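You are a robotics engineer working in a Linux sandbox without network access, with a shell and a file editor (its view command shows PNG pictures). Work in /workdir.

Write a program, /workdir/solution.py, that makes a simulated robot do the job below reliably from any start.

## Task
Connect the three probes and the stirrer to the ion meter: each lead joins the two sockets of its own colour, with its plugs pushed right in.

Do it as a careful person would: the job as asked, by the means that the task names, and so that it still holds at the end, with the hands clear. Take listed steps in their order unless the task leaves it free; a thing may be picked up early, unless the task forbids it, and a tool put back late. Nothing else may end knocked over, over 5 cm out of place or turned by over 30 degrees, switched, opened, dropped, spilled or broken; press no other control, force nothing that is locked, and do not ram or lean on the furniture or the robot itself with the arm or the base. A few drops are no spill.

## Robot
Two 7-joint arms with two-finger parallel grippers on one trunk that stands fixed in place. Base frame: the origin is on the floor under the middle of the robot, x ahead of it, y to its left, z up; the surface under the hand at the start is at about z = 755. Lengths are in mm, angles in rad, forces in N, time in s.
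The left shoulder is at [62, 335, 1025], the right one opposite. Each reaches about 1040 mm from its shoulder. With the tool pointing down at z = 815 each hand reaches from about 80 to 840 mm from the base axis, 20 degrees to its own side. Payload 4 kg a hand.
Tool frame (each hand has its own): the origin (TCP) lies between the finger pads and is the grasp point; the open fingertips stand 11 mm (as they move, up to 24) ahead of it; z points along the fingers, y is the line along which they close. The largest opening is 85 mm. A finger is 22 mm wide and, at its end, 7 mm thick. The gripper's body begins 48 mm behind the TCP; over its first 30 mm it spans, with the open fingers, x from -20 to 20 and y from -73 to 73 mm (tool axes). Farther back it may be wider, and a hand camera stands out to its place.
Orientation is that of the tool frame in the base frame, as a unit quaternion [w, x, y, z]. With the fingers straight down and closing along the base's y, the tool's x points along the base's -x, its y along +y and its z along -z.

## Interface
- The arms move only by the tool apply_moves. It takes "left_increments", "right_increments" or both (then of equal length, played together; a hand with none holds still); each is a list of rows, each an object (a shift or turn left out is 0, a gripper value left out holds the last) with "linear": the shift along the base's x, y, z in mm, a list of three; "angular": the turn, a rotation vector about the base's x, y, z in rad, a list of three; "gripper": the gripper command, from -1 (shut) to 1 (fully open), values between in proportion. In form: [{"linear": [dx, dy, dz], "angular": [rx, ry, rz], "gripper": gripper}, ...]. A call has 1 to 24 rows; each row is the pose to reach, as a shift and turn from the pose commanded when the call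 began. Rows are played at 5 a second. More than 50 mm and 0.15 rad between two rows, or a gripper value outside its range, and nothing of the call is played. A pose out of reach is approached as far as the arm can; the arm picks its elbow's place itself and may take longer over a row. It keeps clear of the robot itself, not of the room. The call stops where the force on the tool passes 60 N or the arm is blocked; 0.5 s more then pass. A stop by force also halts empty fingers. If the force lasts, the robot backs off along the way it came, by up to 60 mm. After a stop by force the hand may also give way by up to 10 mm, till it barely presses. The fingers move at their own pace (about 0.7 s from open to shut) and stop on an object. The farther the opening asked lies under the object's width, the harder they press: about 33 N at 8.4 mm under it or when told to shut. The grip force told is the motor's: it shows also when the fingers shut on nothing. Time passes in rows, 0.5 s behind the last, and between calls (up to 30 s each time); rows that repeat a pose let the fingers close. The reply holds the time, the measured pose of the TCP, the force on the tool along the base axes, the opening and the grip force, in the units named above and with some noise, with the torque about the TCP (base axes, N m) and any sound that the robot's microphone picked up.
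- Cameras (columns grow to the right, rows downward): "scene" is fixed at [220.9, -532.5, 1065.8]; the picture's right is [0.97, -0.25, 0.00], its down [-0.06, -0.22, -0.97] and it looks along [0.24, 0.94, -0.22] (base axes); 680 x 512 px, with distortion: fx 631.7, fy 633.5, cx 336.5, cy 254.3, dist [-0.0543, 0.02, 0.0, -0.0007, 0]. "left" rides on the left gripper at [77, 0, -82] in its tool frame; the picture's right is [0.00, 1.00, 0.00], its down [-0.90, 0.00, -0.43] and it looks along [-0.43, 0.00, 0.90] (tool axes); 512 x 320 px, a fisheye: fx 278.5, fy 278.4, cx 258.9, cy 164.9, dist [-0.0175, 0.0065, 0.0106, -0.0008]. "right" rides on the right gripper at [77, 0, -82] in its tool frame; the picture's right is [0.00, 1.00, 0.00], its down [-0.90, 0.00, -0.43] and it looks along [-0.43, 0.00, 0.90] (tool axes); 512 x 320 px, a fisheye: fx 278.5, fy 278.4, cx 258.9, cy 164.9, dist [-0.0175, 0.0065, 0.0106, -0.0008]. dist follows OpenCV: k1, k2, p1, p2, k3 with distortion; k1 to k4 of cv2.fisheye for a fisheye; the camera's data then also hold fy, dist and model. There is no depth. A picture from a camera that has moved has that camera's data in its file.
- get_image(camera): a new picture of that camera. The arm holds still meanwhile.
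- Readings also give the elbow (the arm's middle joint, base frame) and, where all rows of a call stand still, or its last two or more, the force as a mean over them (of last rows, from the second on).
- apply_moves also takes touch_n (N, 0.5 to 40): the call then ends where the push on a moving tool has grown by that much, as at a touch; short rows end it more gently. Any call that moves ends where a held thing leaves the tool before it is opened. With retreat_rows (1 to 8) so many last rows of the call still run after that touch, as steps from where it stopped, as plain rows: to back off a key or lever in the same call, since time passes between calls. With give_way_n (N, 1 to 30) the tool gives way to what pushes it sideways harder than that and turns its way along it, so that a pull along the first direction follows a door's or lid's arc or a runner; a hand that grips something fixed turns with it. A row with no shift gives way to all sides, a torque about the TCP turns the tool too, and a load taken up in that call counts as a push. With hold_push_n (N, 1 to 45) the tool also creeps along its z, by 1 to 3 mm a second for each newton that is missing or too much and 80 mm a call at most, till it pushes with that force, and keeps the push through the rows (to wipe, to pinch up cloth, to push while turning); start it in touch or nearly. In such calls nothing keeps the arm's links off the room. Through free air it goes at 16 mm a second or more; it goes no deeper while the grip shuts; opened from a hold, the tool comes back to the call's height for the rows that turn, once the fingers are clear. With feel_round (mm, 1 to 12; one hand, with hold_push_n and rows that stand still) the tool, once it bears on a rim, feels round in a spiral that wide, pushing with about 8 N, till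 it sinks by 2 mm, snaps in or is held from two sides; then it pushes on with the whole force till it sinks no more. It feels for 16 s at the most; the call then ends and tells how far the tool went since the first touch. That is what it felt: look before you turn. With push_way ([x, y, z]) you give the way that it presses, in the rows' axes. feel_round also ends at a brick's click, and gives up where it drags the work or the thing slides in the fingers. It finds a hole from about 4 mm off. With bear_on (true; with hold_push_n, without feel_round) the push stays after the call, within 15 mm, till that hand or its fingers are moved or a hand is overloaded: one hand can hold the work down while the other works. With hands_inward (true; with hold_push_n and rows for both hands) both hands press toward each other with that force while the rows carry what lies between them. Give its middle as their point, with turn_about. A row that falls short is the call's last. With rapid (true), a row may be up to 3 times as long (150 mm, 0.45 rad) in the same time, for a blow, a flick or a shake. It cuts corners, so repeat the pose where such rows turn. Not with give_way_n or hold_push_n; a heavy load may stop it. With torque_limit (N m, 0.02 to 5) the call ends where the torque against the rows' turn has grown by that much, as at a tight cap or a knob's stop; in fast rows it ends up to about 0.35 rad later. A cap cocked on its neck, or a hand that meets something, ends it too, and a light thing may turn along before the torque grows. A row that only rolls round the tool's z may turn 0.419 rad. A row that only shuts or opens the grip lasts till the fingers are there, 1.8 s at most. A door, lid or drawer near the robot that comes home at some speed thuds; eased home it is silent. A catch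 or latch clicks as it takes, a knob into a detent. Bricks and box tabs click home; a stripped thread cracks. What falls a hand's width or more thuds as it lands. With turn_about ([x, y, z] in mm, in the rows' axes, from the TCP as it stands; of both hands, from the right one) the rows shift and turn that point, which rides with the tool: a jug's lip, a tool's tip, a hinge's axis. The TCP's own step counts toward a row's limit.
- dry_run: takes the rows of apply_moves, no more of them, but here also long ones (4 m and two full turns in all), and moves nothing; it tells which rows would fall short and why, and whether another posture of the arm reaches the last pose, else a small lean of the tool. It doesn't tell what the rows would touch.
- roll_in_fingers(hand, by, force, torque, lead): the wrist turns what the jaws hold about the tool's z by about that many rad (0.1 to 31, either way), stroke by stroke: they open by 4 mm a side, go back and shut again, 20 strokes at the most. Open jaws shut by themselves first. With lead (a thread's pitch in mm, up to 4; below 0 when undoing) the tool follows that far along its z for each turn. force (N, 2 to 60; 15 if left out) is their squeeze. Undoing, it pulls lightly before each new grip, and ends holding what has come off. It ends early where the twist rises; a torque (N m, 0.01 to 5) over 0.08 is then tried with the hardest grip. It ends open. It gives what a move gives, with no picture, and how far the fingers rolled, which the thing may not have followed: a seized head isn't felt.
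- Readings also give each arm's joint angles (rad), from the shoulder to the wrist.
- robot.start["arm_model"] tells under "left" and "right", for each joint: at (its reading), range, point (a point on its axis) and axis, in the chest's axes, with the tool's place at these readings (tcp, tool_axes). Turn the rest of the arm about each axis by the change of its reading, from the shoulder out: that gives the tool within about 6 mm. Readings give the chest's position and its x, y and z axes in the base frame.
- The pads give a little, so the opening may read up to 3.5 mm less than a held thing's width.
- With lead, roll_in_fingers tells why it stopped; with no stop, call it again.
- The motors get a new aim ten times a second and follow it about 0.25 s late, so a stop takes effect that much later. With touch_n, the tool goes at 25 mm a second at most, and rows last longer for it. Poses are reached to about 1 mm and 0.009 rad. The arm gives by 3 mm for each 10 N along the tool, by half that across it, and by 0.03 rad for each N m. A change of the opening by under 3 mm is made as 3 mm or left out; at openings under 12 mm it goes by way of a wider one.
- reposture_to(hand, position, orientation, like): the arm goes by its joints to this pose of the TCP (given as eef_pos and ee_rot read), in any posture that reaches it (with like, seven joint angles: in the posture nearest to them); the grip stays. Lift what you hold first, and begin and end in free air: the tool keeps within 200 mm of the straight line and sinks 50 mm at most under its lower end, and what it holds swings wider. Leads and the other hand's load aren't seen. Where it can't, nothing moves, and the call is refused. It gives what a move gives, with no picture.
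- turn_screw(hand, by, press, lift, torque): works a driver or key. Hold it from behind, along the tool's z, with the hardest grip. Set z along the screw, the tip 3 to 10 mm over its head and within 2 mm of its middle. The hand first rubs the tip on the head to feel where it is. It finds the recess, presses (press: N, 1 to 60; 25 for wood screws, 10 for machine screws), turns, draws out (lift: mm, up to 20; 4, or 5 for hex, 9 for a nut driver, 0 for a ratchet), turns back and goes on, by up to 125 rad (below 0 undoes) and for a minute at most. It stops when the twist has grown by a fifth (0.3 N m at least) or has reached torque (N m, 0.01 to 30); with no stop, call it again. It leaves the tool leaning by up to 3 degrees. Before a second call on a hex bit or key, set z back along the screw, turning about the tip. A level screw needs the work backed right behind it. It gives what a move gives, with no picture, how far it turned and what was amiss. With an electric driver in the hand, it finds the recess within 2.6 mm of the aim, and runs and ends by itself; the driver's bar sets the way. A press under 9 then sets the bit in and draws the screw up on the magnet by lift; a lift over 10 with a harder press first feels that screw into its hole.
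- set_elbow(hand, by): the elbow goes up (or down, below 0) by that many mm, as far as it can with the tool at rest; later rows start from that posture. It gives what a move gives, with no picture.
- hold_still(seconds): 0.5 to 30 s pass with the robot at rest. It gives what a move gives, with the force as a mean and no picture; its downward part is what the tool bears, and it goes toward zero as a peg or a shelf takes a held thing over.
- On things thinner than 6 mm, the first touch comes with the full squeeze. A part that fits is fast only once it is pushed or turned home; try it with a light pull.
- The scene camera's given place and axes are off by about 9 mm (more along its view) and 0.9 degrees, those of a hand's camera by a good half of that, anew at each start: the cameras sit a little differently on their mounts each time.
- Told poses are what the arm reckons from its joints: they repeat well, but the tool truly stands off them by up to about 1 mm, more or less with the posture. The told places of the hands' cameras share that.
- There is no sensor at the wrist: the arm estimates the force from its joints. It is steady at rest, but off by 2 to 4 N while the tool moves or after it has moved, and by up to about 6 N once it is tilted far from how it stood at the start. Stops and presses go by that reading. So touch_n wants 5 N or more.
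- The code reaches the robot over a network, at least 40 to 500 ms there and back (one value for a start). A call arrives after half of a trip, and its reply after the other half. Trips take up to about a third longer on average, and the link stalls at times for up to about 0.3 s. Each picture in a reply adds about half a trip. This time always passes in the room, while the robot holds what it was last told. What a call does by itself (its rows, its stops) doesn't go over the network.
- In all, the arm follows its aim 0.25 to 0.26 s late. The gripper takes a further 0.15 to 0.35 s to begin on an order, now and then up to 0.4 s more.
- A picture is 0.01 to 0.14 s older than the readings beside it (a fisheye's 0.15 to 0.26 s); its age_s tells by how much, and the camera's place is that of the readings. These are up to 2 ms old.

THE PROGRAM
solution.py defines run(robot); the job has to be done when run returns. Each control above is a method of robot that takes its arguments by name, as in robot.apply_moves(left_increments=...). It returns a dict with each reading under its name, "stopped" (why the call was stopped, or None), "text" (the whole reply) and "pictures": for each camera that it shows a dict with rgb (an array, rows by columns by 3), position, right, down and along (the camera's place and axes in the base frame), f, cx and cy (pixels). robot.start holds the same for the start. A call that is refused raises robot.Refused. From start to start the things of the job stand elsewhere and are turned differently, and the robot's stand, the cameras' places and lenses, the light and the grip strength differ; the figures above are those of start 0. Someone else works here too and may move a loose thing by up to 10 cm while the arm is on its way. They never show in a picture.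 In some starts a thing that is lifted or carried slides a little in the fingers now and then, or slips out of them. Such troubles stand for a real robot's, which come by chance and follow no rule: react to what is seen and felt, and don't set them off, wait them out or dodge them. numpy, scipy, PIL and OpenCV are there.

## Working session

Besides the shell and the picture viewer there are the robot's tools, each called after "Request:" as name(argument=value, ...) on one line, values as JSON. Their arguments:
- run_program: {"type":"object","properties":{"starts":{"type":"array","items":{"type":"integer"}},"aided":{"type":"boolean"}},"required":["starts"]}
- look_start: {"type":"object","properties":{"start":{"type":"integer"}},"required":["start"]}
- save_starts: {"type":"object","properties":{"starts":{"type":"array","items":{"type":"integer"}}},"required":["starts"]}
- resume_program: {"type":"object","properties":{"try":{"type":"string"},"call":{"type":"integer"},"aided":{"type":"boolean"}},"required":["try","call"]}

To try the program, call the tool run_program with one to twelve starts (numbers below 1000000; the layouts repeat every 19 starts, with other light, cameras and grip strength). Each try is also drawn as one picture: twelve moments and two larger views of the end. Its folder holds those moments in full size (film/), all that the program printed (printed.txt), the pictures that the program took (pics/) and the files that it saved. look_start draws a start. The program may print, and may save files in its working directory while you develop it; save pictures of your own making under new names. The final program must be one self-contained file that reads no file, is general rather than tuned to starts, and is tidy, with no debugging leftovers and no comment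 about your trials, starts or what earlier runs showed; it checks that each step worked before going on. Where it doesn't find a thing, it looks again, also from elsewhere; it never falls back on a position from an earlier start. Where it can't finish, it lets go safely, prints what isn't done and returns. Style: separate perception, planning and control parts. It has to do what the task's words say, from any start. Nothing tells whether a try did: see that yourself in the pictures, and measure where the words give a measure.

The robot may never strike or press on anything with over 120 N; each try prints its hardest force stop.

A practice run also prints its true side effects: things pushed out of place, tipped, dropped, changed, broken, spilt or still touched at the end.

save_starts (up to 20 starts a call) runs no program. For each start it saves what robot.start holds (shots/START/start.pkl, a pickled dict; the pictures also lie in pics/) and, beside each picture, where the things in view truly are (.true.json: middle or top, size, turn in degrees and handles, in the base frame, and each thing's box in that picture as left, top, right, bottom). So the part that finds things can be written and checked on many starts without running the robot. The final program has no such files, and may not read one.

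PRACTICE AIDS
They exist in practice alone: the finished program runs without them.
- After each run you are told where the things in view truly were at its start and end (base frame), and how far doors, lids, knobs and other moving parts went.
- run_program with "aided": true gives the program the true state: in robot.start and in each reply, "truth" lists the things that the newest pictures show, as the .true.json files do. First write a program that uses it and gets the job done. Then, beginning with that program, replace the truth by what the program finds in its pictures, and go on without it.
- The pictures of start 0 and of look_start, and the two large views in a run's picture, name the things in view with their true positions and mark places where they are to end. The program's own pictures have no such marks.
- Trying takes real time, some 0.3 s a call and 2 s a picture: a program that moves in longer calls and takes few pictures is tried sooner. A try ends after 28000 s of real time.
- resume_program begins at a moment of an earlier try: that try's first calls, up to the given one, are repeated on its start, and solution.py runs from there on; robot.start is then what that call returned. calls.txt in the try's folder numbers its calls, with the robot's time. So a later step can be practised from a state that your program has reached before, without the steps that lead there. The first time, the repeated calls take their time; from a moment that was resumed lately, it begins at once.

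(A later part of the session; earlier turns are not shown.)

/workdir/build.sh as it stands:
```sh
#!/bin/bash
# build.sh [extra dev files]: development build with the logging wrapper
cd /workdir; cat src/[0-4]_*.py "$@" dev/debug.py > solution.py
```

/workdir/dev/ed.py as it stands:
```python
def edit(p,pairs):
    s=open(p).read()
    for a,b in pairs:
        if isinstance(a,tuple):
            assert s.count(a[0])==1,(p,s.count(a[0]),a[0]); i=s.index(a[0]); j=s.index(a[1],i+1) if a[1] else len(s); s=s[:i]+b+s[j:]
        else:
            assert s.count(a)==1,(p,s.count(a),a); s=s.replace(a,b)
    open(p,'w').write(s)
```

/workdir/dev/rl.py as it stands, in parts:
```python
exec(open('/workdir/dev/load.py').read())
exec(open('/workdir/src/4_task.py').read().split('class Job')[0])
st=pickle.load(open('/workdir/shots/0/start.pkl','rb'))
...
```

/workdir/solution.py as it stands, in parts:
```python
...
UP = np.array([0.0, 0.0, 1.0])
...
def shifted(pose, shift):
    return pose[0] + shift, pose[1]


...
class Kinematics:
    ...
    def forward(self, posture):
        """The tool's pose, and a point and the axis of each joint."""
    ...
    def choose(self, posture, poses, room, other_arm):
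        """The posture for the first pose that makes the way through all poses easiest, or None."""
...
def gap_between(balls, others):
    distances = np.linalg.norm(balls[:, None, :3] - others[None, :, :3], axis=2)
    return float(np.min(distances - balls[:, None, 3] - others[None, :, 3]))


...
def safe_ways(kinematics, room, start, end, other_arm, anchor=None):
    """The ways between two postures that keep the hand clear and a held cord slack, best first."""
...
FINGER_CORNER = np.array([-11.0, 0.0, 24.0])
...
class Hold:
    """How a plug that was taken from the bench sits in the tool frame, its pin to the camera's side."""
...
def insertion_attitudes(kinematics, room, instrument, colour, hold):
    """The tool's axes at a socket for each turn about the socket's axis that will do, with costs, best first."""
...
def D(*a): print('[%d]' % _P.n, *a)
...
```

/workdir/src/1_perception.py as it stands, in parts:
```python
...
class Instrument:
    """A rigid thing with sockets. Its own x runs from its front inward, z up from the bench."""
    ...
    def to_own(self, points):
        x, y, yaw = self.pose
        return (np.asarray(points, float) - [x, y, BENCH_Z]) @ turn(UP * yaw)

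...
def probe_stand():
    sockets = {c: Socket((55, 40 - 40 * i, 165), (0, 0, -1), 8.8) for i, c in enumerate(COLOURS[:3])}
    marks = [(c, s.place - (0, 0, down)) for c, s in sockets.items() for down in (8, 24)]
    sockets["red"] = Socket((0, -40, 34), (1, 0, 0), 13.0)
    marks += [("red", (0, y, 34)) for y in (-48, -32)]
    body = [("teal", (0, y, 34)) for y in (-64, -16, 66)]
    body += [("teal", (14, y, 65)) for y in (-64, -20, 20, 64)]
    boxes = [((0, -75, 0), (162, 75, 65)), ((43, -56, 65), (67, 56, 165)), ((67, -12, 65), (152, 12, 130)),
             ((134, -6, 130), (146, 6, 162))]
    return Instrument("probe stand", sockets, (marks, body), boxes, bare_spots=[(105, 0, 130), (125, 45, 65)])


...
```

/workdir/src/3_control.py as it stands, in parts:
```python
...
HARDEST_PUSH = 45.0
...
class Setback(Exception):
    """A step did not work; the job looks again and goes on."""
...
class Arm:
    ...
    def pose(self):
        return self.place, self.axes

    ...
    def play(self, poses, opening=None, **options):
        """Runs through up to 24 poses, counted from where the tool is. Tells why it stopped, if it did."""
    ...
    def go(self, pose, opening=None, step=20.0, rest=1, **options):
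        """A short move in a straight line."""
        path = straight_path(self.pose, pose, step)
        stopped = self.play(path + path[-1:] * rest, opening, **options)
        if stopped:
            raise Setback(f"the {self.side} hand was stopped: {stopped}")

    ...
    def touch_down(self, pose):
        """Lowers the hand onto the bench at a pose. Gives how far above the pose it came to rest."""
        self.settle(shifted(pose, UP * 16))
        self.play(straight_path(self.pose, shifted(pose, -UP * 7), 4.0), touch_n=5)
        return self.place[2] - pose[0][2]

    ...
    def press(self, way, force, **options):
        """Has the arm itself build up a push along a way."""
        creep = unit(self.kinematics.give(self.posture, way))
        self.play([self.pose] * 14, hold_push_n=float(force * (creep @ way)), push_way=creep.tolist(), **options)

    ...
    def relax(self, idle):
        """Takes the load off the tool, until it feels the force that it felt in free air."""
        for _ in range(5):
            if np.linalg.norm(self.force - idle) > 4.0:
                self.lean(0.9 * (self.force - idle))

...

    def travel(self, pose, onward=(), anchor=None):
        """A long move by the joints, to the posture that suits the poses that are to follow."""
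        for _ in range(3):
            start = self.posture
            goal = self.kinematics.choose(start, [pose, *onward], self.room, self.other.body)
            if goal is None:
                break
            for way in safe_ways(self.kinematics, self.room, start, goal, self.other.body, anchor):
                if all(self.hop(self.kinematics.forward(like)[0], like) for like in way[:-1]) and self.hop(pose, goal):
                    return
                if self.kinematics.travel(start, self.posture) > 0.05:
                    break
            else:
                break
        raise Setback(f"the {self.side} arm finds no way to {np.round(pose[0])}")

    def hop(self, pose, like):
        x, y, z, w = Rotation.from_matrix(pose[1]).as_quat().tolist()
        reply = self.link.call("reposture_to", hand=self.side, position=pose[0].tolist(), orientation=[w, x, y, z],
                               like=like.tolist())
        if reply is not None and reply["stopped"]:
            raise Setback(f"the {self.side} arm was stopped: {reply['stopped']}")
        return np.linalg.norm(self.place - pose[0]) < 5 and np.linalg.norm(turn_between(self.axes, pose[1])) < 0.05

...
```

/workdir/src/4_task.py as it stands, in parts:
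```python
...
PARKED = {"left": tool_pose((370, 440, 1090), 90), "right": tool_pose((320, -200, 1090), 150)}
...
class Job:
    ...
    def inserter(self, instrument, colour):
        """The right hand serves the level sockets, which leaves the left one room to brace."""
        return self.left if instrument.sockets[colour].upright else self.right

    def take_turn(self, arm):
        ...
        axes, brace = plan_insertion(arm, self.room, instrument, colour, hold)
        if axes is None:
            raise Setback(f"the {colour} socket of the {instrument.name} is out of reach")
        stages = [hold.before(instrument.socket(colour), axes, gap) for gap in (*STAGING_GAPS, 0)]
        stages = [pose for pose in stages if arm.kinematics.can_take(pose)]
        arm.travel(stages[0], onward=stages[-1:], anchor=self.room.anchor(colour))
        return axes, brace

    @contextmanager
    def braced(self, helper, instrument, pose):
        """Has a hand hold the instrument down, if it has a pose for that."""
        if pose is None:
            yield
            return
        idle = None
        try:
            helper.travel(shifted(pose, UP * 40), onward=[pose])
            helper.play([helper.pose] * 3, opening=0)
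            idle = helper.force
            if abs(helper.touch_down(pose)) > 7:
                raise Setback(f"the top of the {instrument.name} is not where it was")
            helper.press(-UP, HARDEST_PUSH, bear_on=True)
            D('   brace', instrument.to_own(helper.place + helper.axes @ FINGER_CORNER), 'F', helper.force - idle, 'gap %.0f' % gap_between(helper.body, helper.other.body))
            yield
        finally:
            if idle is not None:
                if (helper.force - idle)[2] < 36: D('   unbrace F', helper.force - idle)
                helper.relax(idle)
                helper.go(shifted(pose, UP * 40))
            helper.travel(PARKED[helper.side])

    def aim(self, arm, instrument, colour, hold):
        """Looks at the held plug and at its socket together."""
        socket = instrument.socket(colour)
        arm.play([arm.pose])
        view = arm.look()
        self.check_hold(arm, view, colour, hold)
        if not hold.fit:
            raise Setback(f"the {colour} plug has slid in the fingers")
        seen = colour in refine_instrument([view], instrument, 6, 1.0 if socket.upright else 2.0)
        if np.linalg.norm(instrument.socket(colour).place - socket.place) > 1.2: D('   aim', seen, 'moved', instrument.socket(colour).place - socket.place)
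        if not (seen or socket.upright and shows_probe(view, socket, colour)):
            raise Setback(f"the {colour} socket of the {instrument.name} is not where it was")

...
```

```bash
cd /workdir && python - <<'E'
exec(open('/workdir/dev/ed.py').read())
edit('src/1_perception.py',[('''    return Instrument("probe stand", sockets, (marks, body), boxes, bare_spots=[(105, 0, 130), (125, 45, 65)])''',
'''    bare_spots = [(105, 0, 130), (125, 50, 65), (125, -50, 65)]
    return Instrument("probe stand", sockets, (marks, body), boxes, bare_spots=bare_spots)''')])
edit('src/4_task.py',[
('''        """The right hand serves the level sockets, which leaves the left one room to brace."""
        return self.left if instrument.sockets[colour].upright else self.right
''','''        """The right hand serves the level sockets if it can, which leaves the left one room to brace."""
        arm = self.left if instrument.sockets[colour].upright else self.right
        return arm if insertion_attitudes(arm.kinematics, self.room, instrument, colour, Hold()) else arm.other
'''),
(('    @contextmanager','    def aim('),'''    @contextmanager
    def braced(self, helper, instrument, pose):
        """Has a hand hold the instrument down, if it can get to a place for that."""
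        if pose is None or not helper.finds_way(shifted(pose, UP * 40), onward=[pose]):
            D('   NO BRACE', pose is None) if not self.inserter(instrument, 'green') is helper.other else None
            yield
            return
        helper.play([helper.pose] * 3, opening=0)
        idle = helper.force
        try:
            if abs(helper.touch_down(pose)) > 7:
                raise Setback(f"the top of the {instrument.name} is not where it was")
            helper.press(-UP, HARDEST_PUSH, bear_on=True)
            D('   brace', instrument.to_own(helper.place + helper.axes @ FINGER_CORNER), 'F', helper.force - idle, 'gap %.0f' % gap_between(helper.body, helper.other.body))
            yield
        finally:
            if (helper.force - idle)[2] < 36: D('   unbrace F', helper.force - idle)
            helper.relax(idle)
            helper.go(shifted(pose, UP * 40))
            helper.travel(PARKED[helper.side])

'''),
("""            D('   NO BRACE', pose is None) if not self.inserter(instrument, 'green') is helper.other else None\n""","""            if helper is self.left or pose is not None: D('   NO BRACE', pose is None)\n"""),
])
edit('src/3_control.py',[
(('    def travel(','    def hop('),'''    def finds_way(self, pose, onward=(), anchor=None):
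        """A long move by the joints, to the posture that suits the poses that are to follow. Tells if it got there."""
        for _ in range(3):
            start = self.posture
            goal = self.kinematics.choose(start, [pose, *onward], self.room, self.other.body)
            if goal is None:
                break
            for way in safe_ways(self.kinematics, self.room, start, goal, self.other.body, anchor):
                if all(self.hop(self.kinematics.forward(like)[0], like) for like in way[:-1]) and self.hop(pose, goal):
                    return True
                if self.kinematics.travel(start, self.posture) > 0.05:
                    break
            else:
                break
        return False

    def travel(self, pose, **way):
        if not self.finds_way(pose, **way):
            raise Setback(f"the {self.side} arm finds no way to {np.round(pose[0])}")

''')])
E
./build.sh; python -c "import ast;ast.parse(open('/workdir/solution.py').read())"
```

```text
(no output)
```

Request:
run_program(starts=[3,0,1,10,17,14], aided=true)

```text
start 3: the program ran to its end; ended at 548 s after 270 calls; force stops 0; side effects: none; picture: runs/018_start3/film.png
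truly, at the start (base frame, mm): yellow lead middle [355.0, 147.0, 758.0]; yellow lead plug middle [365.0, -94.0, 761.0], turned 2.0 degrees; yellow lead plug middle [348.0, 389.0, 761.0], turned 2.0 degrees; blue lead middle [377.0, 254.0, 758.0]; blue lead plug middle [378.0, 12.0, 761.0], turned 0.0 degrees; blue lead plug middle [380.0, 495.0, 761.0], turned 0.0 degrees; red lead middle [442.0, 233.0, 758.0]; red lead plug middle [452.0, -9.0, 761.0], turned 2.0 degrees; red lead plug middle [437.0, 474.0, 761.0], turned 2.0 degrees; green lead middle [485.0, 152.0, 758.0]; green lead plug middle [466.0, -89.0, 761.0], turned -5.0 degrees; green lead plug middle [508.0, 392.0, 761.0], turned -5.0 degrees; autosampler drawer middle [603.0, -202.0, 959.0], slid to 0.0 (shut 0.0, open 150.0); liquid chromatograph power switch middle [525.0, -110.0, 809.0], turned to 24.0 degrees (shut 0.0, open 24.0); liquid chromatograph pump key middle [526.0, -170.0, 838.0], slid to -0.0 (shut 0.0, open 3.0); liquid chromatograph prime key middle [526.0, -220.0, 838.0], slid to -0.0 (shut 0.0, open 3.0)
truly, at the end (base frame, mm): yellow lead middle [346.0, 147.0, 758.0]; yellow lead plug middle [365.0, -94.0, 761.0], turned 2.0 degrees; yellow lead plug middle [348.0, 389.0, 761.0], turned -3.0 degrees; blue lead middle [368.0, 252.0, 758.0]; blue lead plug middle [391.0, 13.0, 761.0], turned 11.0 degrees; blue lead plug middle [380.0, 491.0, 761.0], turned -7.0 degrees; red lead middle [413.0, 230.0, 759.0]; red lead plug middle [431.0, -1.0, 761.0], turned 19.0 degrees; red lead plug middle [439.0, 469.0, 761.0], turned -2.0 degrees; green lead middle [462.0, 157.0, 762.0]; green lead plug middle [434.0, -78.0, 763.0], turned 88.0 degrees; green lead plug middle [514.0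, 391.0, 761.0], turned -11.0 degrees; autosampler drawer middle [603.0, -202.0, 959.0], slid to 0.0 (shut 0.0, open 150.0); liquid chromatograph pump key middle [526.0, -170.0, 838.0], slid to -0.0 (shut 0.0, open 3.0); liquid chromatograph power switch middle [525.0, -110.0, 809.0], turned to 24.0 degrees (shut 0.0, open 24.0); probe stand middle [661.0, 309.0, 837.0], turned -90.0 degrees
truly, parts that move: autosampler drawer slides from 0 (shut) to 150 (open) mm: 0 at the start, 0 to 0 on the way, 0 at the end; liquid chromatograph power switch turns from 0 (shut) to 24 (open) degrees: 24 at the start, 24 to 24 on the way, 24 at the end; liquid chromatograph pump key slides from 0 (shut) to 3 (open) mm: -0 at the start, -0 to -0 on the way, -0 at the end; liquid chromatograph prime key slides from 0 (shut) to 3 (open) mm: -0 at the start, -0 to -0 on the way, -0 at the end; liquid chromatograph stop key slides from 0 (shut) to 3 (open) mm: -0 at the start, -0 to -0 on the way, -0 at the end; liquid chromatograph inject key slides from 0 (shut) to 3 (open) mm: -0 at the start, -0 to -0 on the way, -0 at the end

start 0: the program ran to its end; ended at 1080 s after 582 calls; force stops 0; side effects: none; picture: runs/018_start0/film.png
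truly, at the start (base frame, mm): yellow lead middle [411.0, 228.0, 758.0]; yellow lead plug middle [406.0, -14.0, 761.0], turned -1.0 degrees; yellow lead plug middle [421.0, 470.0, 761.0], turned -2.0 degrees; blue lead middle [462.0, 272.0, 758.0]; blue lead plug middle [455.0, 30.0, 761.0], turned -2.0 degrees; blue lead plug middle [473.0, 513.0, 761.0], turned -2.0 degrees; red lead middle [526.0, 190.0, 759.0]; red lead plug middle [527.0, -49.0, 761.0], turned 2.0 degrees; red lead plug middle [533.0, 428.0, 761.0], turned -9.0 degrees; green lead middle [506.0, 245.0, 758.0]; green lead plug middle [510.0, 6.0, 761.0], turned 10.0 degrees; green lead plug middle [520.0, 486.0, 761.0], turned -2.0 degrees; autosampler drawer middle [653.0, -152.0, 959.0], slid to 0.0 (shut 0.0, open 150.0); liquid chromatograph pump key middle [576.0, -120.0, 838.0], slid to -0.0 (shut 0.0, open 3.0); liquid chromatograph power switch middle [575.0, -60.0, 809.0], turned to 24.0 degrees (shut 0.0, open 24.0); liquid chromatograph prime key middle [576.0, -170.0, 838.0], slid to -0.0 (shut 0.0, open 3.0)
truly, at the end (base frame, mm): yellow lead middle [458.0, 263.0, 763.0]; yellow lead plug middle [630.0, 128.0, 789.0], turned 76.0 degrees; yellow lead plug middle [421.0, 476.0, 761.0], turned -20.0 degrees; blue lead middle [475.0, 309.0, 765.0]; blue lead plug middle [646.0, 218.0, 789.0], turned 78.0 degrees; blue lead plug middle [469.0, 509.0, 761.0], turned -22.0 degrees; red lead middle [472.0, 219.0, 765.0]; red lead plug middle [621.0, 82.0, 789.0], turned -38.0 degrees; red lead plug middle [501.0, 344.0, 762.0], turned 87.0 degrees; green lead middle [497.0, 286.0, 764.0]; green lead plug middle [637.0, 173.0, 789.0], turned 78.0 degrees; green lead plug middle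 [523.0, 494.0, 762.0], turned 155.0 degrees; liquid chromatograph prime key middle [576.0, -170.0, 838.0], slid to -0.0 (shut 0.0, open 3.0); autosampler drawer middle [653.0, -152.0, 959.0], slid to 0.0 (shut 0.0, open 150.0); liquid chromatograph pump key middle [576.0, -120.0, 838.0], slid to -0.0 (shut 0.0, open 3.0); liquid chromatograph purge dial middle [554.0, -320.0, 825.0], turned to 0.0 degrees (shut 0.0, open 90.0)
truly, parts that move: autosampler drawer slides from 0 (shut) to 150 (open) mm: 0 at the start, 0 to 0 on the way, 0 at the end; liquid chromatograph pump key slides from 0 (shut) to 3 (open) mm: -0 at the start, -0 to -0 on the way, -0 at the end; liquid chromatograph power switch turns from 0 (shut) to 24 (open) degrees: 24 at the start, 24 to 24 on the way, 24 at the end; liquid chromatograph prime key slides from 0 (shut) to 3 (open) mm: -0 at the start, -0 to -0 on the way, -0 at the end; liquid chromatograph stop key slides from 0 (shut) to 3 (open) mm: -0 at the start, -0 to -0 on the way, -0 at the end; liquid chromatograph inject key slides from 0 (shut) to 3 (open) mm: -0 at the start, -0 to -0 on the way, -0 at the end; column cabinet drawer slides from 0 (shut) to 360 (open) mm: 0 at the start, 0 to 0 on the way, 0 at the end; liquid chromatograph purge dial turns from 0 (shut) to 90 (open) degrees: 0 at the start, 0 to 0 on the way, 0 at the end

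start 1: the program ran to its end; ended at 965 s after 516 calls; force stops 0; side effects: none; picture: runs/018_start1/film.png
truly, at the start (base frame, mm): yellow lead middle [372.0, 78.0, 758.0]; yellow lead plug middle [371.0, -164.0, 761.0], turned -2.0 degrees; yellow lead plug middle [383.0, 320.0, 761.0], turned -1.0 degrees; blue lead middle [342.0, 213.0, 758.0]; blue lead plug middle [343.0, -29.0, 761.0], turned 0.0 degrees; blue lead plug middle [345.0, 454.0, 761.0], turned 0.0 degrees; red lead middle [403.0, 169.0, 758.0]; red lead plug middle [393.0, -73.0, 761.0], turned -4.0 degrees; red lead plug middle [413.0, 411.0, 761.0], turned -3.0 degrees; green lead middle [437.0, 209.0, 758.0]; green lead plug middle [424.0, -32.0, 761.0], turned -4.0 degrees; green lead plug middle [455.0, 450.0, 761.0], turned -3.0 degrees; liquid chromatograph power switch middle [475.0, -160.0, 809.0], turned to 24.0 degrees (shut 0.0, open 24.0); liquid chromatograph pump key middle [476.0, -220.0, 838.0], slid to -0.0 (shut 0.0, open 3.0); autosampler drawer middle [553.0, -252.0, 959.0], slid to 0.0 (shut 0.0, open 150.0); liquid chromatograph prime key middle [476.0, -270.0, 838.0], slid to -0.0 (shut 0.0, open 3.0)
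truly, at the end (base frame, mm): yellow lead middle [338.0, 71.0, 765.0]; yellow lead plug middle [353.0, -167.0, 761.0], turned 17.0 degrees; yellow lead plug middle [371.0, 309.0, 761.0], turned 164.0 degrees; blue lead middle [350.0, 192.0, 763.0]; blue lead plug middle [508.0, 97.0, 789.0], turned 79.0 degrees; blue lead plug middle [345.0, 403.0, 761.0], turned -21.0 degrees; red lead middle [438.0, 132.0, 762.0]; red lead plug middle [549.0, -34.0, 789.0], turned 47.0 degrees; red lead plug middle [407.0, 370.0, 761.0], turned 0.0 degrees; green lead middle [417.0, 186.0, 763.0]; green lead plug middle [522.0, 54.0, 789.0], turned -24.0 degrees; green lead plug middle [451.0, 412.0, 761.0], turned -16.0 degrees; autosampler drawer middle [553.0, -252.0, 959.0], slid to 0.0 (shut 0.0, open 150.0); liquid chromatograph pump key middle [476.0, -220.0, 838.0], slid to -0.0 (shut 0.0, open 3.0); liquid chromatograph prime key middle [476.0, -270.0, 838.0], slid to -0.0 (shut 0.0, open 3.0); liquid chromatograph power switch middle [475.0, -160.0, 809.0], turned to 24.0 degrees (shut 0.0, open 24.0)
truly, parts that move: liquid chromatograph power switch turns from 0 (shut) to 24 (open) degrees: 24 at the start, 24 to 24 on the way, 24 at the end; liquid chromatograph pump key slides from 0 (shut) to 3 (open) mm: -0 at the start, -0 to -0 on the way, -0 at the end; autosampler drawer slides from 0 (shut) to 150 (open) mm: 0 at the start, 0 to 0 on the way, 0 at the end; liquid chromatograph prime key slides from 0 (shut) to 3 (open) mm: -0 at the start, -0 to -0 on the way, -0 at the end; liquid chromatograph stop key slides from 0 (shut) to 3 (open) mm: -0 at the start, -0 to -0 on the way, -0 at the end; liquid chromatograph inject key slides from 0 (shut) to 3 (open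) mm: -0 at the start, -0 to -0 on the way, -0 at the end; column cabinet drawer slides from 0 (shut) to 360 (open) mm: 0 at the start, 0 to 0 on the way, 0 at the end

start 10: the program ran to its end; ended at 559 s after 305 calls; force stops 0; side effects: none; picture: runs/018_start10/film.png
truly, at the start (base frame, mm): yellow lead middle [448.0, 204.0, 758.0]; yellow lead plug middle [430.0, -37.0, 761.0], turned -4.0 degrees; yellow lead plug middle [470.0, 445.0, 761.0], turned -5.0 degrees; blue lead middle [520.0, 160.0, 759.0]; blue lead plug middle [505.0, -81.0, 761.0], turned -9.0 degrees; blue lead plug middle [524.0, 400.0, 761.0], turned -4.0 degrees; red lead middle [514.0, 85.0, 758.0]; red lead plug middle [451.0, -145.0, 761.0], turned -16.0 degrees; red lead plug middle [550.0, 321.0, 761.0], turned -5.0 degrees; green lead middle [562.0, 91.0, 758.0]; green lead plug middle [519.0, -147.0, 761.0], turned -11.0 degrees; green lead plug middle [609.0, 328.0, 761.0], turned -11.0 degrees; liquid chromatograph power switch middle [625.0, -160.0, 809.0], turned to 24.0 degrees (shut 0.0, open 24.0); liquid chromatograph pump key middle [626.0, -220.0, 838.0], slid to -0.0 (shut 0.0, open 3.0); autosampler drawer middle [703.0, -252.0, 959.0], slid to 0.0 (shut 0.0, open 150.0); liquid chromatograph prime key middle [626.0, -270.0, 838.0], slid to -0.0 (shut 0.0, open 3.0)
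truly, at the end (base frame, mm): yellow lead middle [549.0, 203.0, 766.0]; yellow lead plug middle [703.0, 48.0, 789.0], turned 95.0 degrees; yellow lead plug middle [471.0, 428.0, 761.0], turned 12.0 degrees; blue lead middle [487.0, 172.0, 758.0]; blue lead plug middle [504.0, -65.0, 761.0], turned 11.0 degrees; blue lead plug middle [520.0, 410.0, 761.0], turned -12.0 degrees; red lead middle [496.0, 93.0, 758.0]; red lead plug middle [465.0, -145.0, 761.0], turned -5.0 degrees; red lead plug middle [552.0, 327.0, 761.0], turned -16.0 degrees; green lead middle [562.0, 85.0, 758.0]; green lead plug middle [519.0, -147.0, 761.0], turned -8.0 degrees; green lead plug middle [620.0, 317.0, 761.0], turned -11.0 degrees; liquid chromatograph pump key middle [626.0, -220.0, 838.0], slid to -0.0 (shut 0.0, open 3.0); liquid chromatograph prime key middle [626.0, -270.0, 838.0], slid to -0.0 (shut 0.0, open 3.0); autosampler drawer middle [703.0, -252.0, 959.0], slid to 0.0 (shut 0.0, open 150.0); liquid chromatograph power switch middle [625.0, -160.0, 809.0], turned to 24.0 degrees (shut 0.0, open 24.0)
truly, parts that move: liquid chromatograph power switch turns from 0 (shut) to 24 (open) degrees: 24 at the start, 24 to 24 on the way, 24 at the end; liquid chromatograph pump key slides from 0 (shut) to 3 (open) mm: -0 at the start, -0 to -0 on the way, -0 at the end; autosampler drawer slides from 0 (shut) to 150 (open) mm: 0 at the start, 0 to 0 on the way, 0 at the end; liquid chromatograph prime key slides from 0 (shut) to 3 (open) mm: -0 at the start, -0 to -0 on the way, -0 at the end; liquid chromatograph stop key slides from 0 (shut) to 3 (open) mm: -0 at the start, -0 to -0 on the way, -0 at the end; liquid chromatograph inject key slides from 0 (shut) to 3 (open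) mm: -0 at the start, -0 to -0 on the way, -0 at the end; column cabinet drawer slides from 0 (shut) to 360 (open) mm: 0 at the start, 0 to 0 on the way, 0 at the end; liquid chromatograph purge dial turns from 0 (shut) to 90 (open) degrees: 0 at the start, 0 to 0 on the way, 0 at the end

start 17: the program ran to its end; ended at 1258 s after 669 calls; force stops 0; side effects: none; picture: runs/018_start17/film.png
truly, at the start (base frame, mm): yellow lead middle [286.0, 127.0, 758.0]; yellow lead plug middle [302.0, -114.0, 761.0], turned 3.0 degrees; yellow lead plug middle [275.0, 369.0, 761.0], turned 3.0 degrees; blue lead middle [318.0, 226.0, 758.0]; blue lead plug middle [333.0, -16.0, 761.0], turned 3.0 degrees; blue lead plug middle [307.0, 467.0, 761.0], turned 3.0 degrees; red lead middle [391.0, 179.0, 758.0]; red lead plug middle [387.0, -63.0, 761.0], turned -1.0 degrees; red lead plug middle [399.0, 421.0, 761.0], turned -1.0 degrees; green lead middle [453.0, 260.0, 758.0]; green lead plug middle [448.0, 18.0, 761.0], turned -1.0 degrees; green lead plug middle [462.0, 501.0, 761.0], turned -1.0 degrees; liquid chromatograph power switch middle [475.0, -110.0, 809.0], turned to 24.0 degrees (shut 0.0, open 24.0); liquid chromatograph pump key middle [476.0, -170.0, 838.0], slid to -0.0 (shut 0.0, open 3.0); ion meter middle [584.0, 114.0, 794.0], turned -97.0 degrees; autosampler drawer middle [553.0, -202.0, 959.0], slid to 0.0 (shut 0.0, open 150.0)
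truly, at the end (base frame, mm): yellow lead middle [297.0, 203.0, 763.0]; yellow lead plug middle [484.0, 103.0, 789.0], turned 41.0 degrees; yellow lead plug middle [276.0, 356.0, 761.0], turned 79.0 degrees; blue lead middle [472.0, 301.0, 856.0]; blue lead plug middle [495.0, 195.0, 789.0], turned 75.0 degrees; blue lead plug middle [566.0, 382.0, 933.0], turned 155.0 degrees; red lead middle [374.0, 175.0, 771.0]; red lead plug middle [478.0, 58.0, 789.0], turned -7.0 degrees; red lead plug middle [495.0, 304.0, 789.0], turned -92.0 degrees; green lead middle [473.0, 280.0, 838.0]; green lead plug middle [490.0, 150.0, 789.0], turned 58.0 degrees; green lead plug middle [564.0, 343.0, 933.0], turned 154.0 degrees; liquid chromatograph stop key middle [476.0, -365.0, 1103.0], slid to -0.0 (shut 0.0, open 3.0); liquid chromatograph inject key middle [476.0, -365.0, 1139.0], slid to -0.0 (shut 0.0, open 3.0); autosampler drawer middle [553.0, -202.0, 959.0], slid to 0.0 (shut 0.0, open 150.0); liquid chromatograph prime key middle [476.0, -220.0, 838.0], slid to -0.0 (shut 0.0, open 3.0)
truly, parts that move: liquid chromatograph power switch turns from 0 (shut) to 24 (open) degrees: 24 at the start, 24 to 24 on the way, 24 at the end; liquid chromatograph pump key slides from 0 (shut) to 3 (open) mm: -0 at the start, -0 to -0 on the way, -0 at the end; autosampler drawer slides from 0 (shut) to 150 (open) mm: 0 at the start, 0 to 0 on the way, 0 at the end; liquid chromatograph prime key slides from 0 (shut) to 3 (open) mm: -0 at the start, -0 to -0 on the way, -0 at the end; liquid chromatograph stop key slides from 0 (shut) to 3 (open) mm: -0 at the start, -0 to -0 on the way, -0 at the end; liquid chromatograph inject key slides from 0 (shut) to 3 (open) mm: -0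 at the start, -0 to -0 on the way, -0 at the end; liquid chromatograph purge dial turns from 0 (shut) to 90 (open) degrees: 0 at the start, 0 to 0 on the way, 0 at the end

start 14: the program ran to its end; ended at 775 s after 421 calls; force stops 0; side effects: none; picture: runs/018_start14/film.png
truly, at the start (base frame, mm): yellow lead middle [437.0, 85.0, 758.0]; yellow lead plug middle [438.0, -155.0, 761.0], turned 2.0 degrees; yellow lead plug middle [488.0, 317.0, 761.0], turned 70.0 degrees; blue lead middle [491.0, 70.0, 757.0]; blue lead plug middle [539.0, -166.0, 761.0], turned 16.0 degrees; blue lead plug middle [448.0, 307.0, 761.0], turned 3.0 degrees; red lead middle [506.0, 151.0, 758.0]; red lead plug middle [498.0, -89.0, 761.0], turned 7.0 degrees; red lead plug middle [519.0, 393.0, 761.0], turned -1.0 degrees; green lead middle [545.0, 154.0, 758.0]; green lead plug middle [537.0, -88.0, 761.0], turned -2.0 degrees; green lead plug middle [556.0, 395.0, 761.0], turned -2.0 degrees; autosampler drawer middle [653.0, -252.0, 959.0], slid to 0.0 (shut 0.0, open 150.0); liquid chromatograph pump key middle [576.0, -220.0, 838.0], slid to -0.0 (shut 0.0, open 3.0); liquid chromatograph power switch middle [575.0, -160.0, 809.0], turned to 24.0 degrees (shut 0.0, open 24.0); liquid chromatograph stop key middle [576.0, -415.0, 1103.0], slid to -0.0 (shut 0.0, open 3.0)
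truly, at the end (base frame, mm): yellow lead middle [460.0, 149.0, 765.0]; yellow lead plug middle [611.0, 24.0, 788.0], turned 25.0 degrees; yellow lead plug middle [498.0, 341.0, 762.0], turned 45.0 degrees; blue lead middle [498.0, 116.0, 771.0]; blue lead plug middle [570.0, -22.0, 765.0], turned -169.0 degrees; blue lead plug middle [436.0, 323.0, 761.0], turned 14.0 degrees; red lead middle [476.0, 148.0, 758.0]; red lead plug middle [477.0, -88.0, 761.0], turned 7.0 degrees; red lead plug middle [524.0, 383.0, 761.0], turned -11.0 degrees; green lead middle [490.0, 154.0, 769.0]; green lead plug middle [612.0, 69.0, 789.0], turned 89.0 degrees; green lead plug middle [535.0, 353.0, 761.0], turned 145.0 degrees; liquid chromatograph stop key middle [576.0, -415.0, 1103.0], slid to -0.0 (shut 0.0, open 3.0); liquid chromatograph inject key middle [576.0, -415.0, 1139.0], slid to -0.0 (shut 0.0, open 3.0); liquid chromatograph pump key middle [576.0, -220.0, 838.0], slid to -0.0 (shut 0.0, open 3.0); autosampler drawer middle [653.0, -252.0, 959.0], slid to 0.0 (shut 0.0, open 150.0)
truly, parts that move: autosampler drawer slides from 0 (shut) to 150 (open) mm: 0 at the start, 0 to 0 on the way, 0 at the end; liquid chromatograph pump key slides from 0 (shut) to 3 (open) mm: -0 at the start, -0 to -0 on the way, -0 at the end; liquid chromatograph power switch turns from 0 (shut) to 24 (open) degrees: 24 at the start, 24 to 24 on the way, 24 at the end; liquid chromatograph stop key slides from 0 (shut) to 3 (open) mm: -0 at the start, -0 to -0 on the way, -0 at the end; liquid chromatograph prime key slides from 0 (shut) to 3 (open) mm: -0 at the start, -0 to -0 on the way, -0 at the end; liquid chromatograph inject key slides from 0 (shut) to 3 (open) mm: -0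 at the start, -0 to -0 on the way, -0 at the end; column cabinet drawer slides from 0 (shut) to 360 (open) mm: 0 at the start, 0 to 0 on the way, 0 at the end
```

```bash
cd /workdir && cat > dev/dbg.sh <<'E'
#!/bin/bash
# dbg.sh run starts... : compact debug text
r=$1; shift
for s in "$@"; do echo "=== $s"; grep -v -E "right ion meter|right chromatograph|left probe stand|MOVED|probe .* moved| mount " runs/${r}_start$s/debug.txt | sed -E 's/  +/ /g; s/\[ /[/g; s/ \]/]/g; s/T\(ax,side,top\)/T/; s/tilt\/skew \[25\. 0\.\] 0.0 cost 0.0 //; s/; the commanded pose.*//' | cut -c1-${W:-260}; done
E
chmod +x dev/dbg.sh; dev/dbg.sh 018 3 1 10
```

```text
=== 3
[74] blue right [377. 11.3] -91 cost 0.6 -2.0
[74] green right [464.7 -90.8] -94 cost 4.0 -3.5
[74] red left [451.1 -9.5] -90 cost 4.2 -6.8
[77] pick right red [451.4 -9.1] -89 T [452.0, -9.0, 761.0] 2.0 90
[86] height -0.2 opening 12.0 grip 25.5
[105] brace [160. -67.2 79.3] F [-3.1 -1.8 4.6] gap 128
[107] aim True moved [-1.4 0.1 0.]
[109] feel 0 0 tip [2.3 -0.8 0.1] F [-5.8 0.8 -2.5] T [1.8 0.1 -0.6] tilt 89
[114] push 3.0@10 4.1@12 7.5@15 11.3@13 16.7@13 tip [16.7 3.6 3.3] F [-13.4 2.4 -2.4] T [1.8 0.4 -0.3] tilt 87
[116] unbrace F [-0.5 -1.7 4.7]
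[122] lay down at [435.2 1.5 781.7] -90
the red plug does not go into the ion meter
[135] green right [464.6 -90.7] -92 cost 3.2 -3.6
[135] red right [435. -11.] -90 cost 6.0 -3.8
[135] red left [435. -11.] -90 cost 4.0 -3.8
[138] pick right blue [376.5 14.5] -82 T [377.0, 15.0, 761.0] 10.0 90
[144] height -0.2 opening 12.0 grip 25.7
[150] sight moved [5. -7.7] 4.1
[160] brace [160.1 69.6 79.1] F [0.3 -0.7 0.2] gap 86
[164] feel 0 0 tip [2.6 -0.3 0.3] F [-5. -1. -0.1] T [1.6 -0.3 0.3] tilt 88
[170] push 3.9@10 4.2@12 7.5@14 11.7@13 14.4@11 16.8@13 tip [16.7 -2. 0.5] F [-12.6 -3.4 -4.6] T [0.7 -0.2 -0.5] tilt 87
[172] unbrace F [-1.3 -0.7 3.6]
[177] lay down at [388.6 25.3 781.7] -81
the blue plug does not go into the ion meter
[187] blue right [390. 12.5] -79 cost 6.0 -4.0
[187] green right [464.6 -90.5] -93 cost 3.0 -5.1
[187] red right [435.1 -10.8] -91 cost 6.0 -4.3
[187] red left [435.1 -10.8] -91 cost 4.0 -4.3
[191] pick right green [464.9 -90.9] -96 tilt/skew [50. 0.] 0.0 cost 3.0 T [466.0, -89.0, 761.0] -5.0 90
[199] height 0.0 opening 12.0 grip 25.9
[201] lay down at [434.5 -61.8 779.2] -93
[211] blue right [389.8 12.3] -82 cost 6.0 -3.9
[211] green right [433.4 -79.5] -93 cost 1.2 -2.7
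[214] pick right green [433.1 -77.8] -92 T [434.0, -77.0, 763.0] 87.0 81
[220] height -0.2 opening 12.0 grip 25.9
[226] sight moved [4.1 -4.] -0.1
[236] brace [159.6 23.2 79.2] F [-1.1 1.2 3.6] gap 100
[243] feel 0 0 tip [3.3 -0.6 0.6] F [-6.9 -0.1 2.2] T [0.8 0.5 2.2] tilt 82
[249] push 3.4@12 3.5@14 6.6@14 10.3@15 13.7@15 18.9@11 tip [18.9 2.6 0.4] F [-11.1 -1.2 -4.] T [0.1 0.1 2.8] tilt 82
[251] unbrace F [-0.3 2. 3.9]
[257] lay down at [433.2 -68.5 781.7] -93
the green plug does not go into the ion meter
[270] DONE set() set() []
=== 1
[70] blue right [341.9 -29.2] -91 cost 3.6 -0.0
[70] red left [392.7 -73.5] -95 cost 4.0 -5.6
[73] pick right green [423. -32.3] -92 T [424.0, -32.0, 761.0] -4.0 90
[81] height 0.2 opening 12.0 grip 40.5
[100] brace [160.9 23. 78.9] F [2.2 -0.3 46.9] gap 146
[104] feel 0 0 tip [2.9 -0.7 0.] F [-5.4 -1. -0.7] T [0.2 0.3 -0.1] tilt 90
[111] push 3.8@8 4.4@11 4.9@14 5.4@16 6.1@20 9.8@16 snap 9.9@20 tip [9.9 -0.6 -0.2] F [-20.2 -2. -3.4] T [0.5 -0.3 0.6] tilt 88
[126] red left [392.6 -73.5] -94 cost 4.0 -5.6
[129] pick right red [392.7 -73.4] -92 T [393.0, -73.0, 761.0] -3.0 90
[135] height 0.1 opening 12.0 grip 39.4
[154] brace [161.9 -66.7 78.9] F [-1.7 0.8 3.6] gap 145
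[161] feel 0 0 tip [3.6 -0.8 0.1] F [-3.7 -0.1 1.3] T [0.5 0.2 -0.2] tilt 90
[166] push 4.5@6 5.4@8 7.1@8 9.4@7 snap 9.8@10 tip [9.8 -0.7 -0.1] F [-10.2 -1.3 -3.3] T [1.3 0.8 -0.4] tilt 89
[170] unbrace F [-1. 1.1 4.5]
[181] blue right [342.3 -29.5] -91 cost 3.9 -0.0
[184] pick right yellow [370.2 -163.8] -92 T [371.0, -164.0, 761.0] -1.0 90
[190] height 0.3 opening 12.0 grip 40.0
[209] brace [161. -22.7 78.8] F [-1.5 0.1 4.1] gap 142
[213] feel 0 0 tip [2.8 -0.5 1.1] F [-5.6 -1.1 -0.8] T [0.5 0.3 -0.3] tilt 88
[222] push 3.8@8 4.2@10 4.7@13 5.2@16 8.6@15 11.2@14 14.2@12 14.3@16 17.3@15 tip [17.3 4.4 1.5] F [-15. 1.3 -3.7] T [0.4 -0.2 -0.1] tilt 85
[224] unbrace F [-0.9 -0.1 4.8]
[230] lay down at [369.4 -138.9 781.7] -91
the yellow plug does not go into the ion meter
[244] yellow right [368.5 -157.5] -82 cost 6.0 -0.0
[253] pick left yellow [370.1 -155.2] -80 T [369.0, -155.0, 762.0] 99.0 85
[259] height -0.1 opening 12.0 grip 39.9
[261] held: back 22.9 side -0.6 opening 12.0 T [1.5 1.2 1.] tilt 85
[261] lay down at [366.6 -147.8 781.7] -82
[280] yellow right [366.5 -159.7] -82 cost 6.0 -0.0
[283] pick right yellow [366.6 -158.6] -84 T [367.0, -158.0, 762.0] 97.0 86
[289] height 0.2 opening 12.0 grip 39.5
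[296] sight moved [10.8 -2.7] 2.3
[306] brace [161.5 -23.3 79.] F [0.5 1.8 2.9] gap 142
[310] feel 0 0 tip [2.8 -0.8 0.8] F [-5. -0.7 0.4] T [0.5 0.4 -0.] tilt 86
[318] push 3.5@7 4.1@11 4.7@14 7.1@14 9.8@12 11.8@13 13.8@12 16.0@13 tip [16. 4.6 0.5] F [-13.2 0.7 -4.1] T [0.6 -0.4 0.9] tilt 85
[320] unbrace F [0.1 0.3 3.8]
[325] lay down at [364.5 -148.7 781.7] -82
the yellow plug does not go into the ion meter
[339] yellow right [365.4 -162.6] -79 cost 12.0 -0.0
[348] pick left yellow [367.1 -160.4] -81 T [366.0, -160.0, 762.0] 99.0 86
[355] height -0.1 opening 12.0 grip 39.2
[357] lay down at [362.8 -153. 781.7] -79
[375] blue right [340.1 -28.4] -80 cost 12.0 -0.0
[375] yellow right [363. -165.3] -77 cost 12.0 -0.0
[378] pick right blue [340. -29.] -82 tilt/skew [25. 0.] 0.0 cost 12.0 T [341.0, -29.0, 761.0] 7.0 90
[387] height 2.9 opening 12.0 grip 40.0
[389] lay down at [353.1 -16.8 781.7] -80
[400] blue right [354.2 -29.] -80 cost 1.2 -0.0
[400] yellow right [353.3 -167.3] -76 cost 12.0 -0.0
[403] pick right blue [354.6 -29.2] -78 T [355.0, -29.0, 761.0] 11.0 90
[412] height 0.1 opening 12.0 grip 40.0
[419] sight moved [-2.6 -3.6] 0.6
[429] brace [160.3 69.2 78.9] F [0.7 -1.5 44.2] gap 146
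[433] feel 0 0 tip [2.8 -0.5 0.8] F [-4.7 1.5 -1.1] T [1.1 0.5 0.1] tilt 89
[439] push 4.2@7 4.8@9 5.4@13 6.0@16 9.6@13 snap 9.6@17 tip [9.6 -0.6 0.4] F [-16.7 -1. -3.1] T [0.6 0.2 0.1] tilt 87
[455] yellow right [353.2 -167.] -73 cost 12.0 -0.0
[459] pick right yellow [353.3 -165.6] -76 T [354.0, -165.0, 761.0] 15.0 90
[468] height -0.1 opening 12.0 grip 40.1
[484] brace [160.7 -22.7 79.2] F [0.6 1.8 3.2] gap 142
[488] feel 0 0 tip [2.3 -0.3 0.9] F [-3.4 -0.5 1.1] T [1.2 0.1 -0.1] tilt 88
[496] push 3.1@6 4.1@9 4.6@12 5.3@15 7.7@15 11.1@13 13.8@12 15.8@12 tip [15.7 3.9 1.7] F [-12.2 0.9 -3.6] T [0.9 0.5 -0.4] tilt 85
[498] unbrace F [0.2 1.2 3.8]
[503] lay down at [349.4 -155.9 781.7] -73
the yellow plug does not go into the ion meter
[516] DONE {'blue', 'green', 'red'} set() ['heard: snap', 'heard: snap', 'heard: snap']
=== 10
[79] red left [450.2 -145.4] -105 cost 4.0 -0.0
[82] pick right blue [504.3 -79.6] -96 T [505.0, -81.0, 761.0] -9.0 90
[88] height -0.2 opening 11.9 grip 43.4
[105] brace [160.7 69.4 78.9] F [-0.5 0. 0.4] gap 103
[109] feel 0 0 tip [4.4 -0.1 1.2] F [-4.9 0.2 1.3] T [0.9 0.1 0.] tilt 87
[116] push 4.9@8 5.2@11 5.5@15 8.5@13 12.6@12 13.9@13 17.8@11 tip [17.8 0.2 1.3] F [-11.3 -2.3 -5.4] T [0.6 -0.4 -0.6] tilt 86
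[118] unbrace F [-1.2 -1.1 3.1]
[123] lay down at [506.5 -53.4 781.7] -97
the blue plug does not go into the ion meter
[137] blue right [505. -66.6] -90 cost 6.0 -0.0
[137] red left [444.1 -144.] -94 cost 4.0 -0.0
[140] pick right green [518. -146.6] -100 T [519.0, -147.0, 761.0] -11.0 90
[148] height -0.0 opening 11.9 grip 44.1
[154] sight moved [5.2 -3.6] 0.4
[167] brace [160.7 22.7 78.9] F [-1. 0.4 2.7] gap 128
[171] feel 0 0 tip [3.9 0.1 0.9] F [-6.2 -0.1 0.9] T [1.4 0.3 0.4] tilt 87
[178] push 5.1@8 5.5@12 5.5@15 5.7@18 11.7@15 12.0@17 16.3@16 tip [16.3 2.6 3.3] F [-15.7 -1.1 -4.2] T [0.2 -0.4 0.1] tilt 85
[180] unbrace F [-0.6 0.1 3.8]
[185] lay down at [520.8 -135.5 781.7] -102
the green plug does not go into the ion meter
[199] blue right [504.3 -66.6] -87 cost 6.0 -0.0
[199] green right [518.2 -147.2] -99 cost 6.0 -0.0
[199] red left [444.1 -144.7] -95 cost 4.0 -0.0
[202] pick right yellow [429.5 -35.8] -93 T [430.0, -37.0, 761.0] -4.0 90
[208] height -0.1 opening 11.9 grip 43.9
[214] sight moved [10. -2.6] 0.5
[223] brace [161.1 -22.3 78.9] F [-0.9 0.1 1.6] gap 105
[225] aim True moved [-0.8 -1.1 0.]
[227] feel 0 0 tip [4.6 0.8 1.3] F [-3.3 -1.5 -1.4] T [0.2 -0.9 -0.4] tilt 87
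[234] push 5.8@6 6.4@9 6.6@12 7.8@14 10.3@14 12.4@14 snap 14.9@14 tip [14.9 3.9 0.5] F [-14.1 -2.4 -4.] T [0.1 -1. -0.1] tilt 86
[238] unbrace F [-0.4 1.5 3.]
[248] blue right [504.4 -66.7] -88 cost 6.0 -0.0
[248] green right [518.4 -147.2] -100 cost 6.0 -0.0
[248] red left [449.3 -144.6] -95 cost 4.0 -0.0
[251] pick right red [449.1 -143.2] -93 T [450.0, -144.0, 761.0] -4.0 90
[259] height -0.0 opening 11.9 grip 44.1
[265] sight moved [-1.7 -2.9] 2.1
[275] brace [161.6 -69.2 78.8] F [0.1 0.4 2.3] gap 90
[279] feel 0 0 tip [3.4 0.3 0.9] F [-6. 1. -0.6] T [0.5 -0.5 0.1] tilt 88
[286] push 4.0@9 4.9@10 5.7@13 7.6@14 12.0@14 15.0@13 17.0@14 tip [17. 7.2 1.6] F [-13.9 0.4 -3.3] T [0.2 -0.1 -0.] tilt 85
[288] unbrace F [-0.6 1.2 3.8]
[294] lay down at [465.9 -132.3 781.7] -95
the red plug does not go into the ion meter
[305] DONE {'yellow'} set() ['heard: snap']
```

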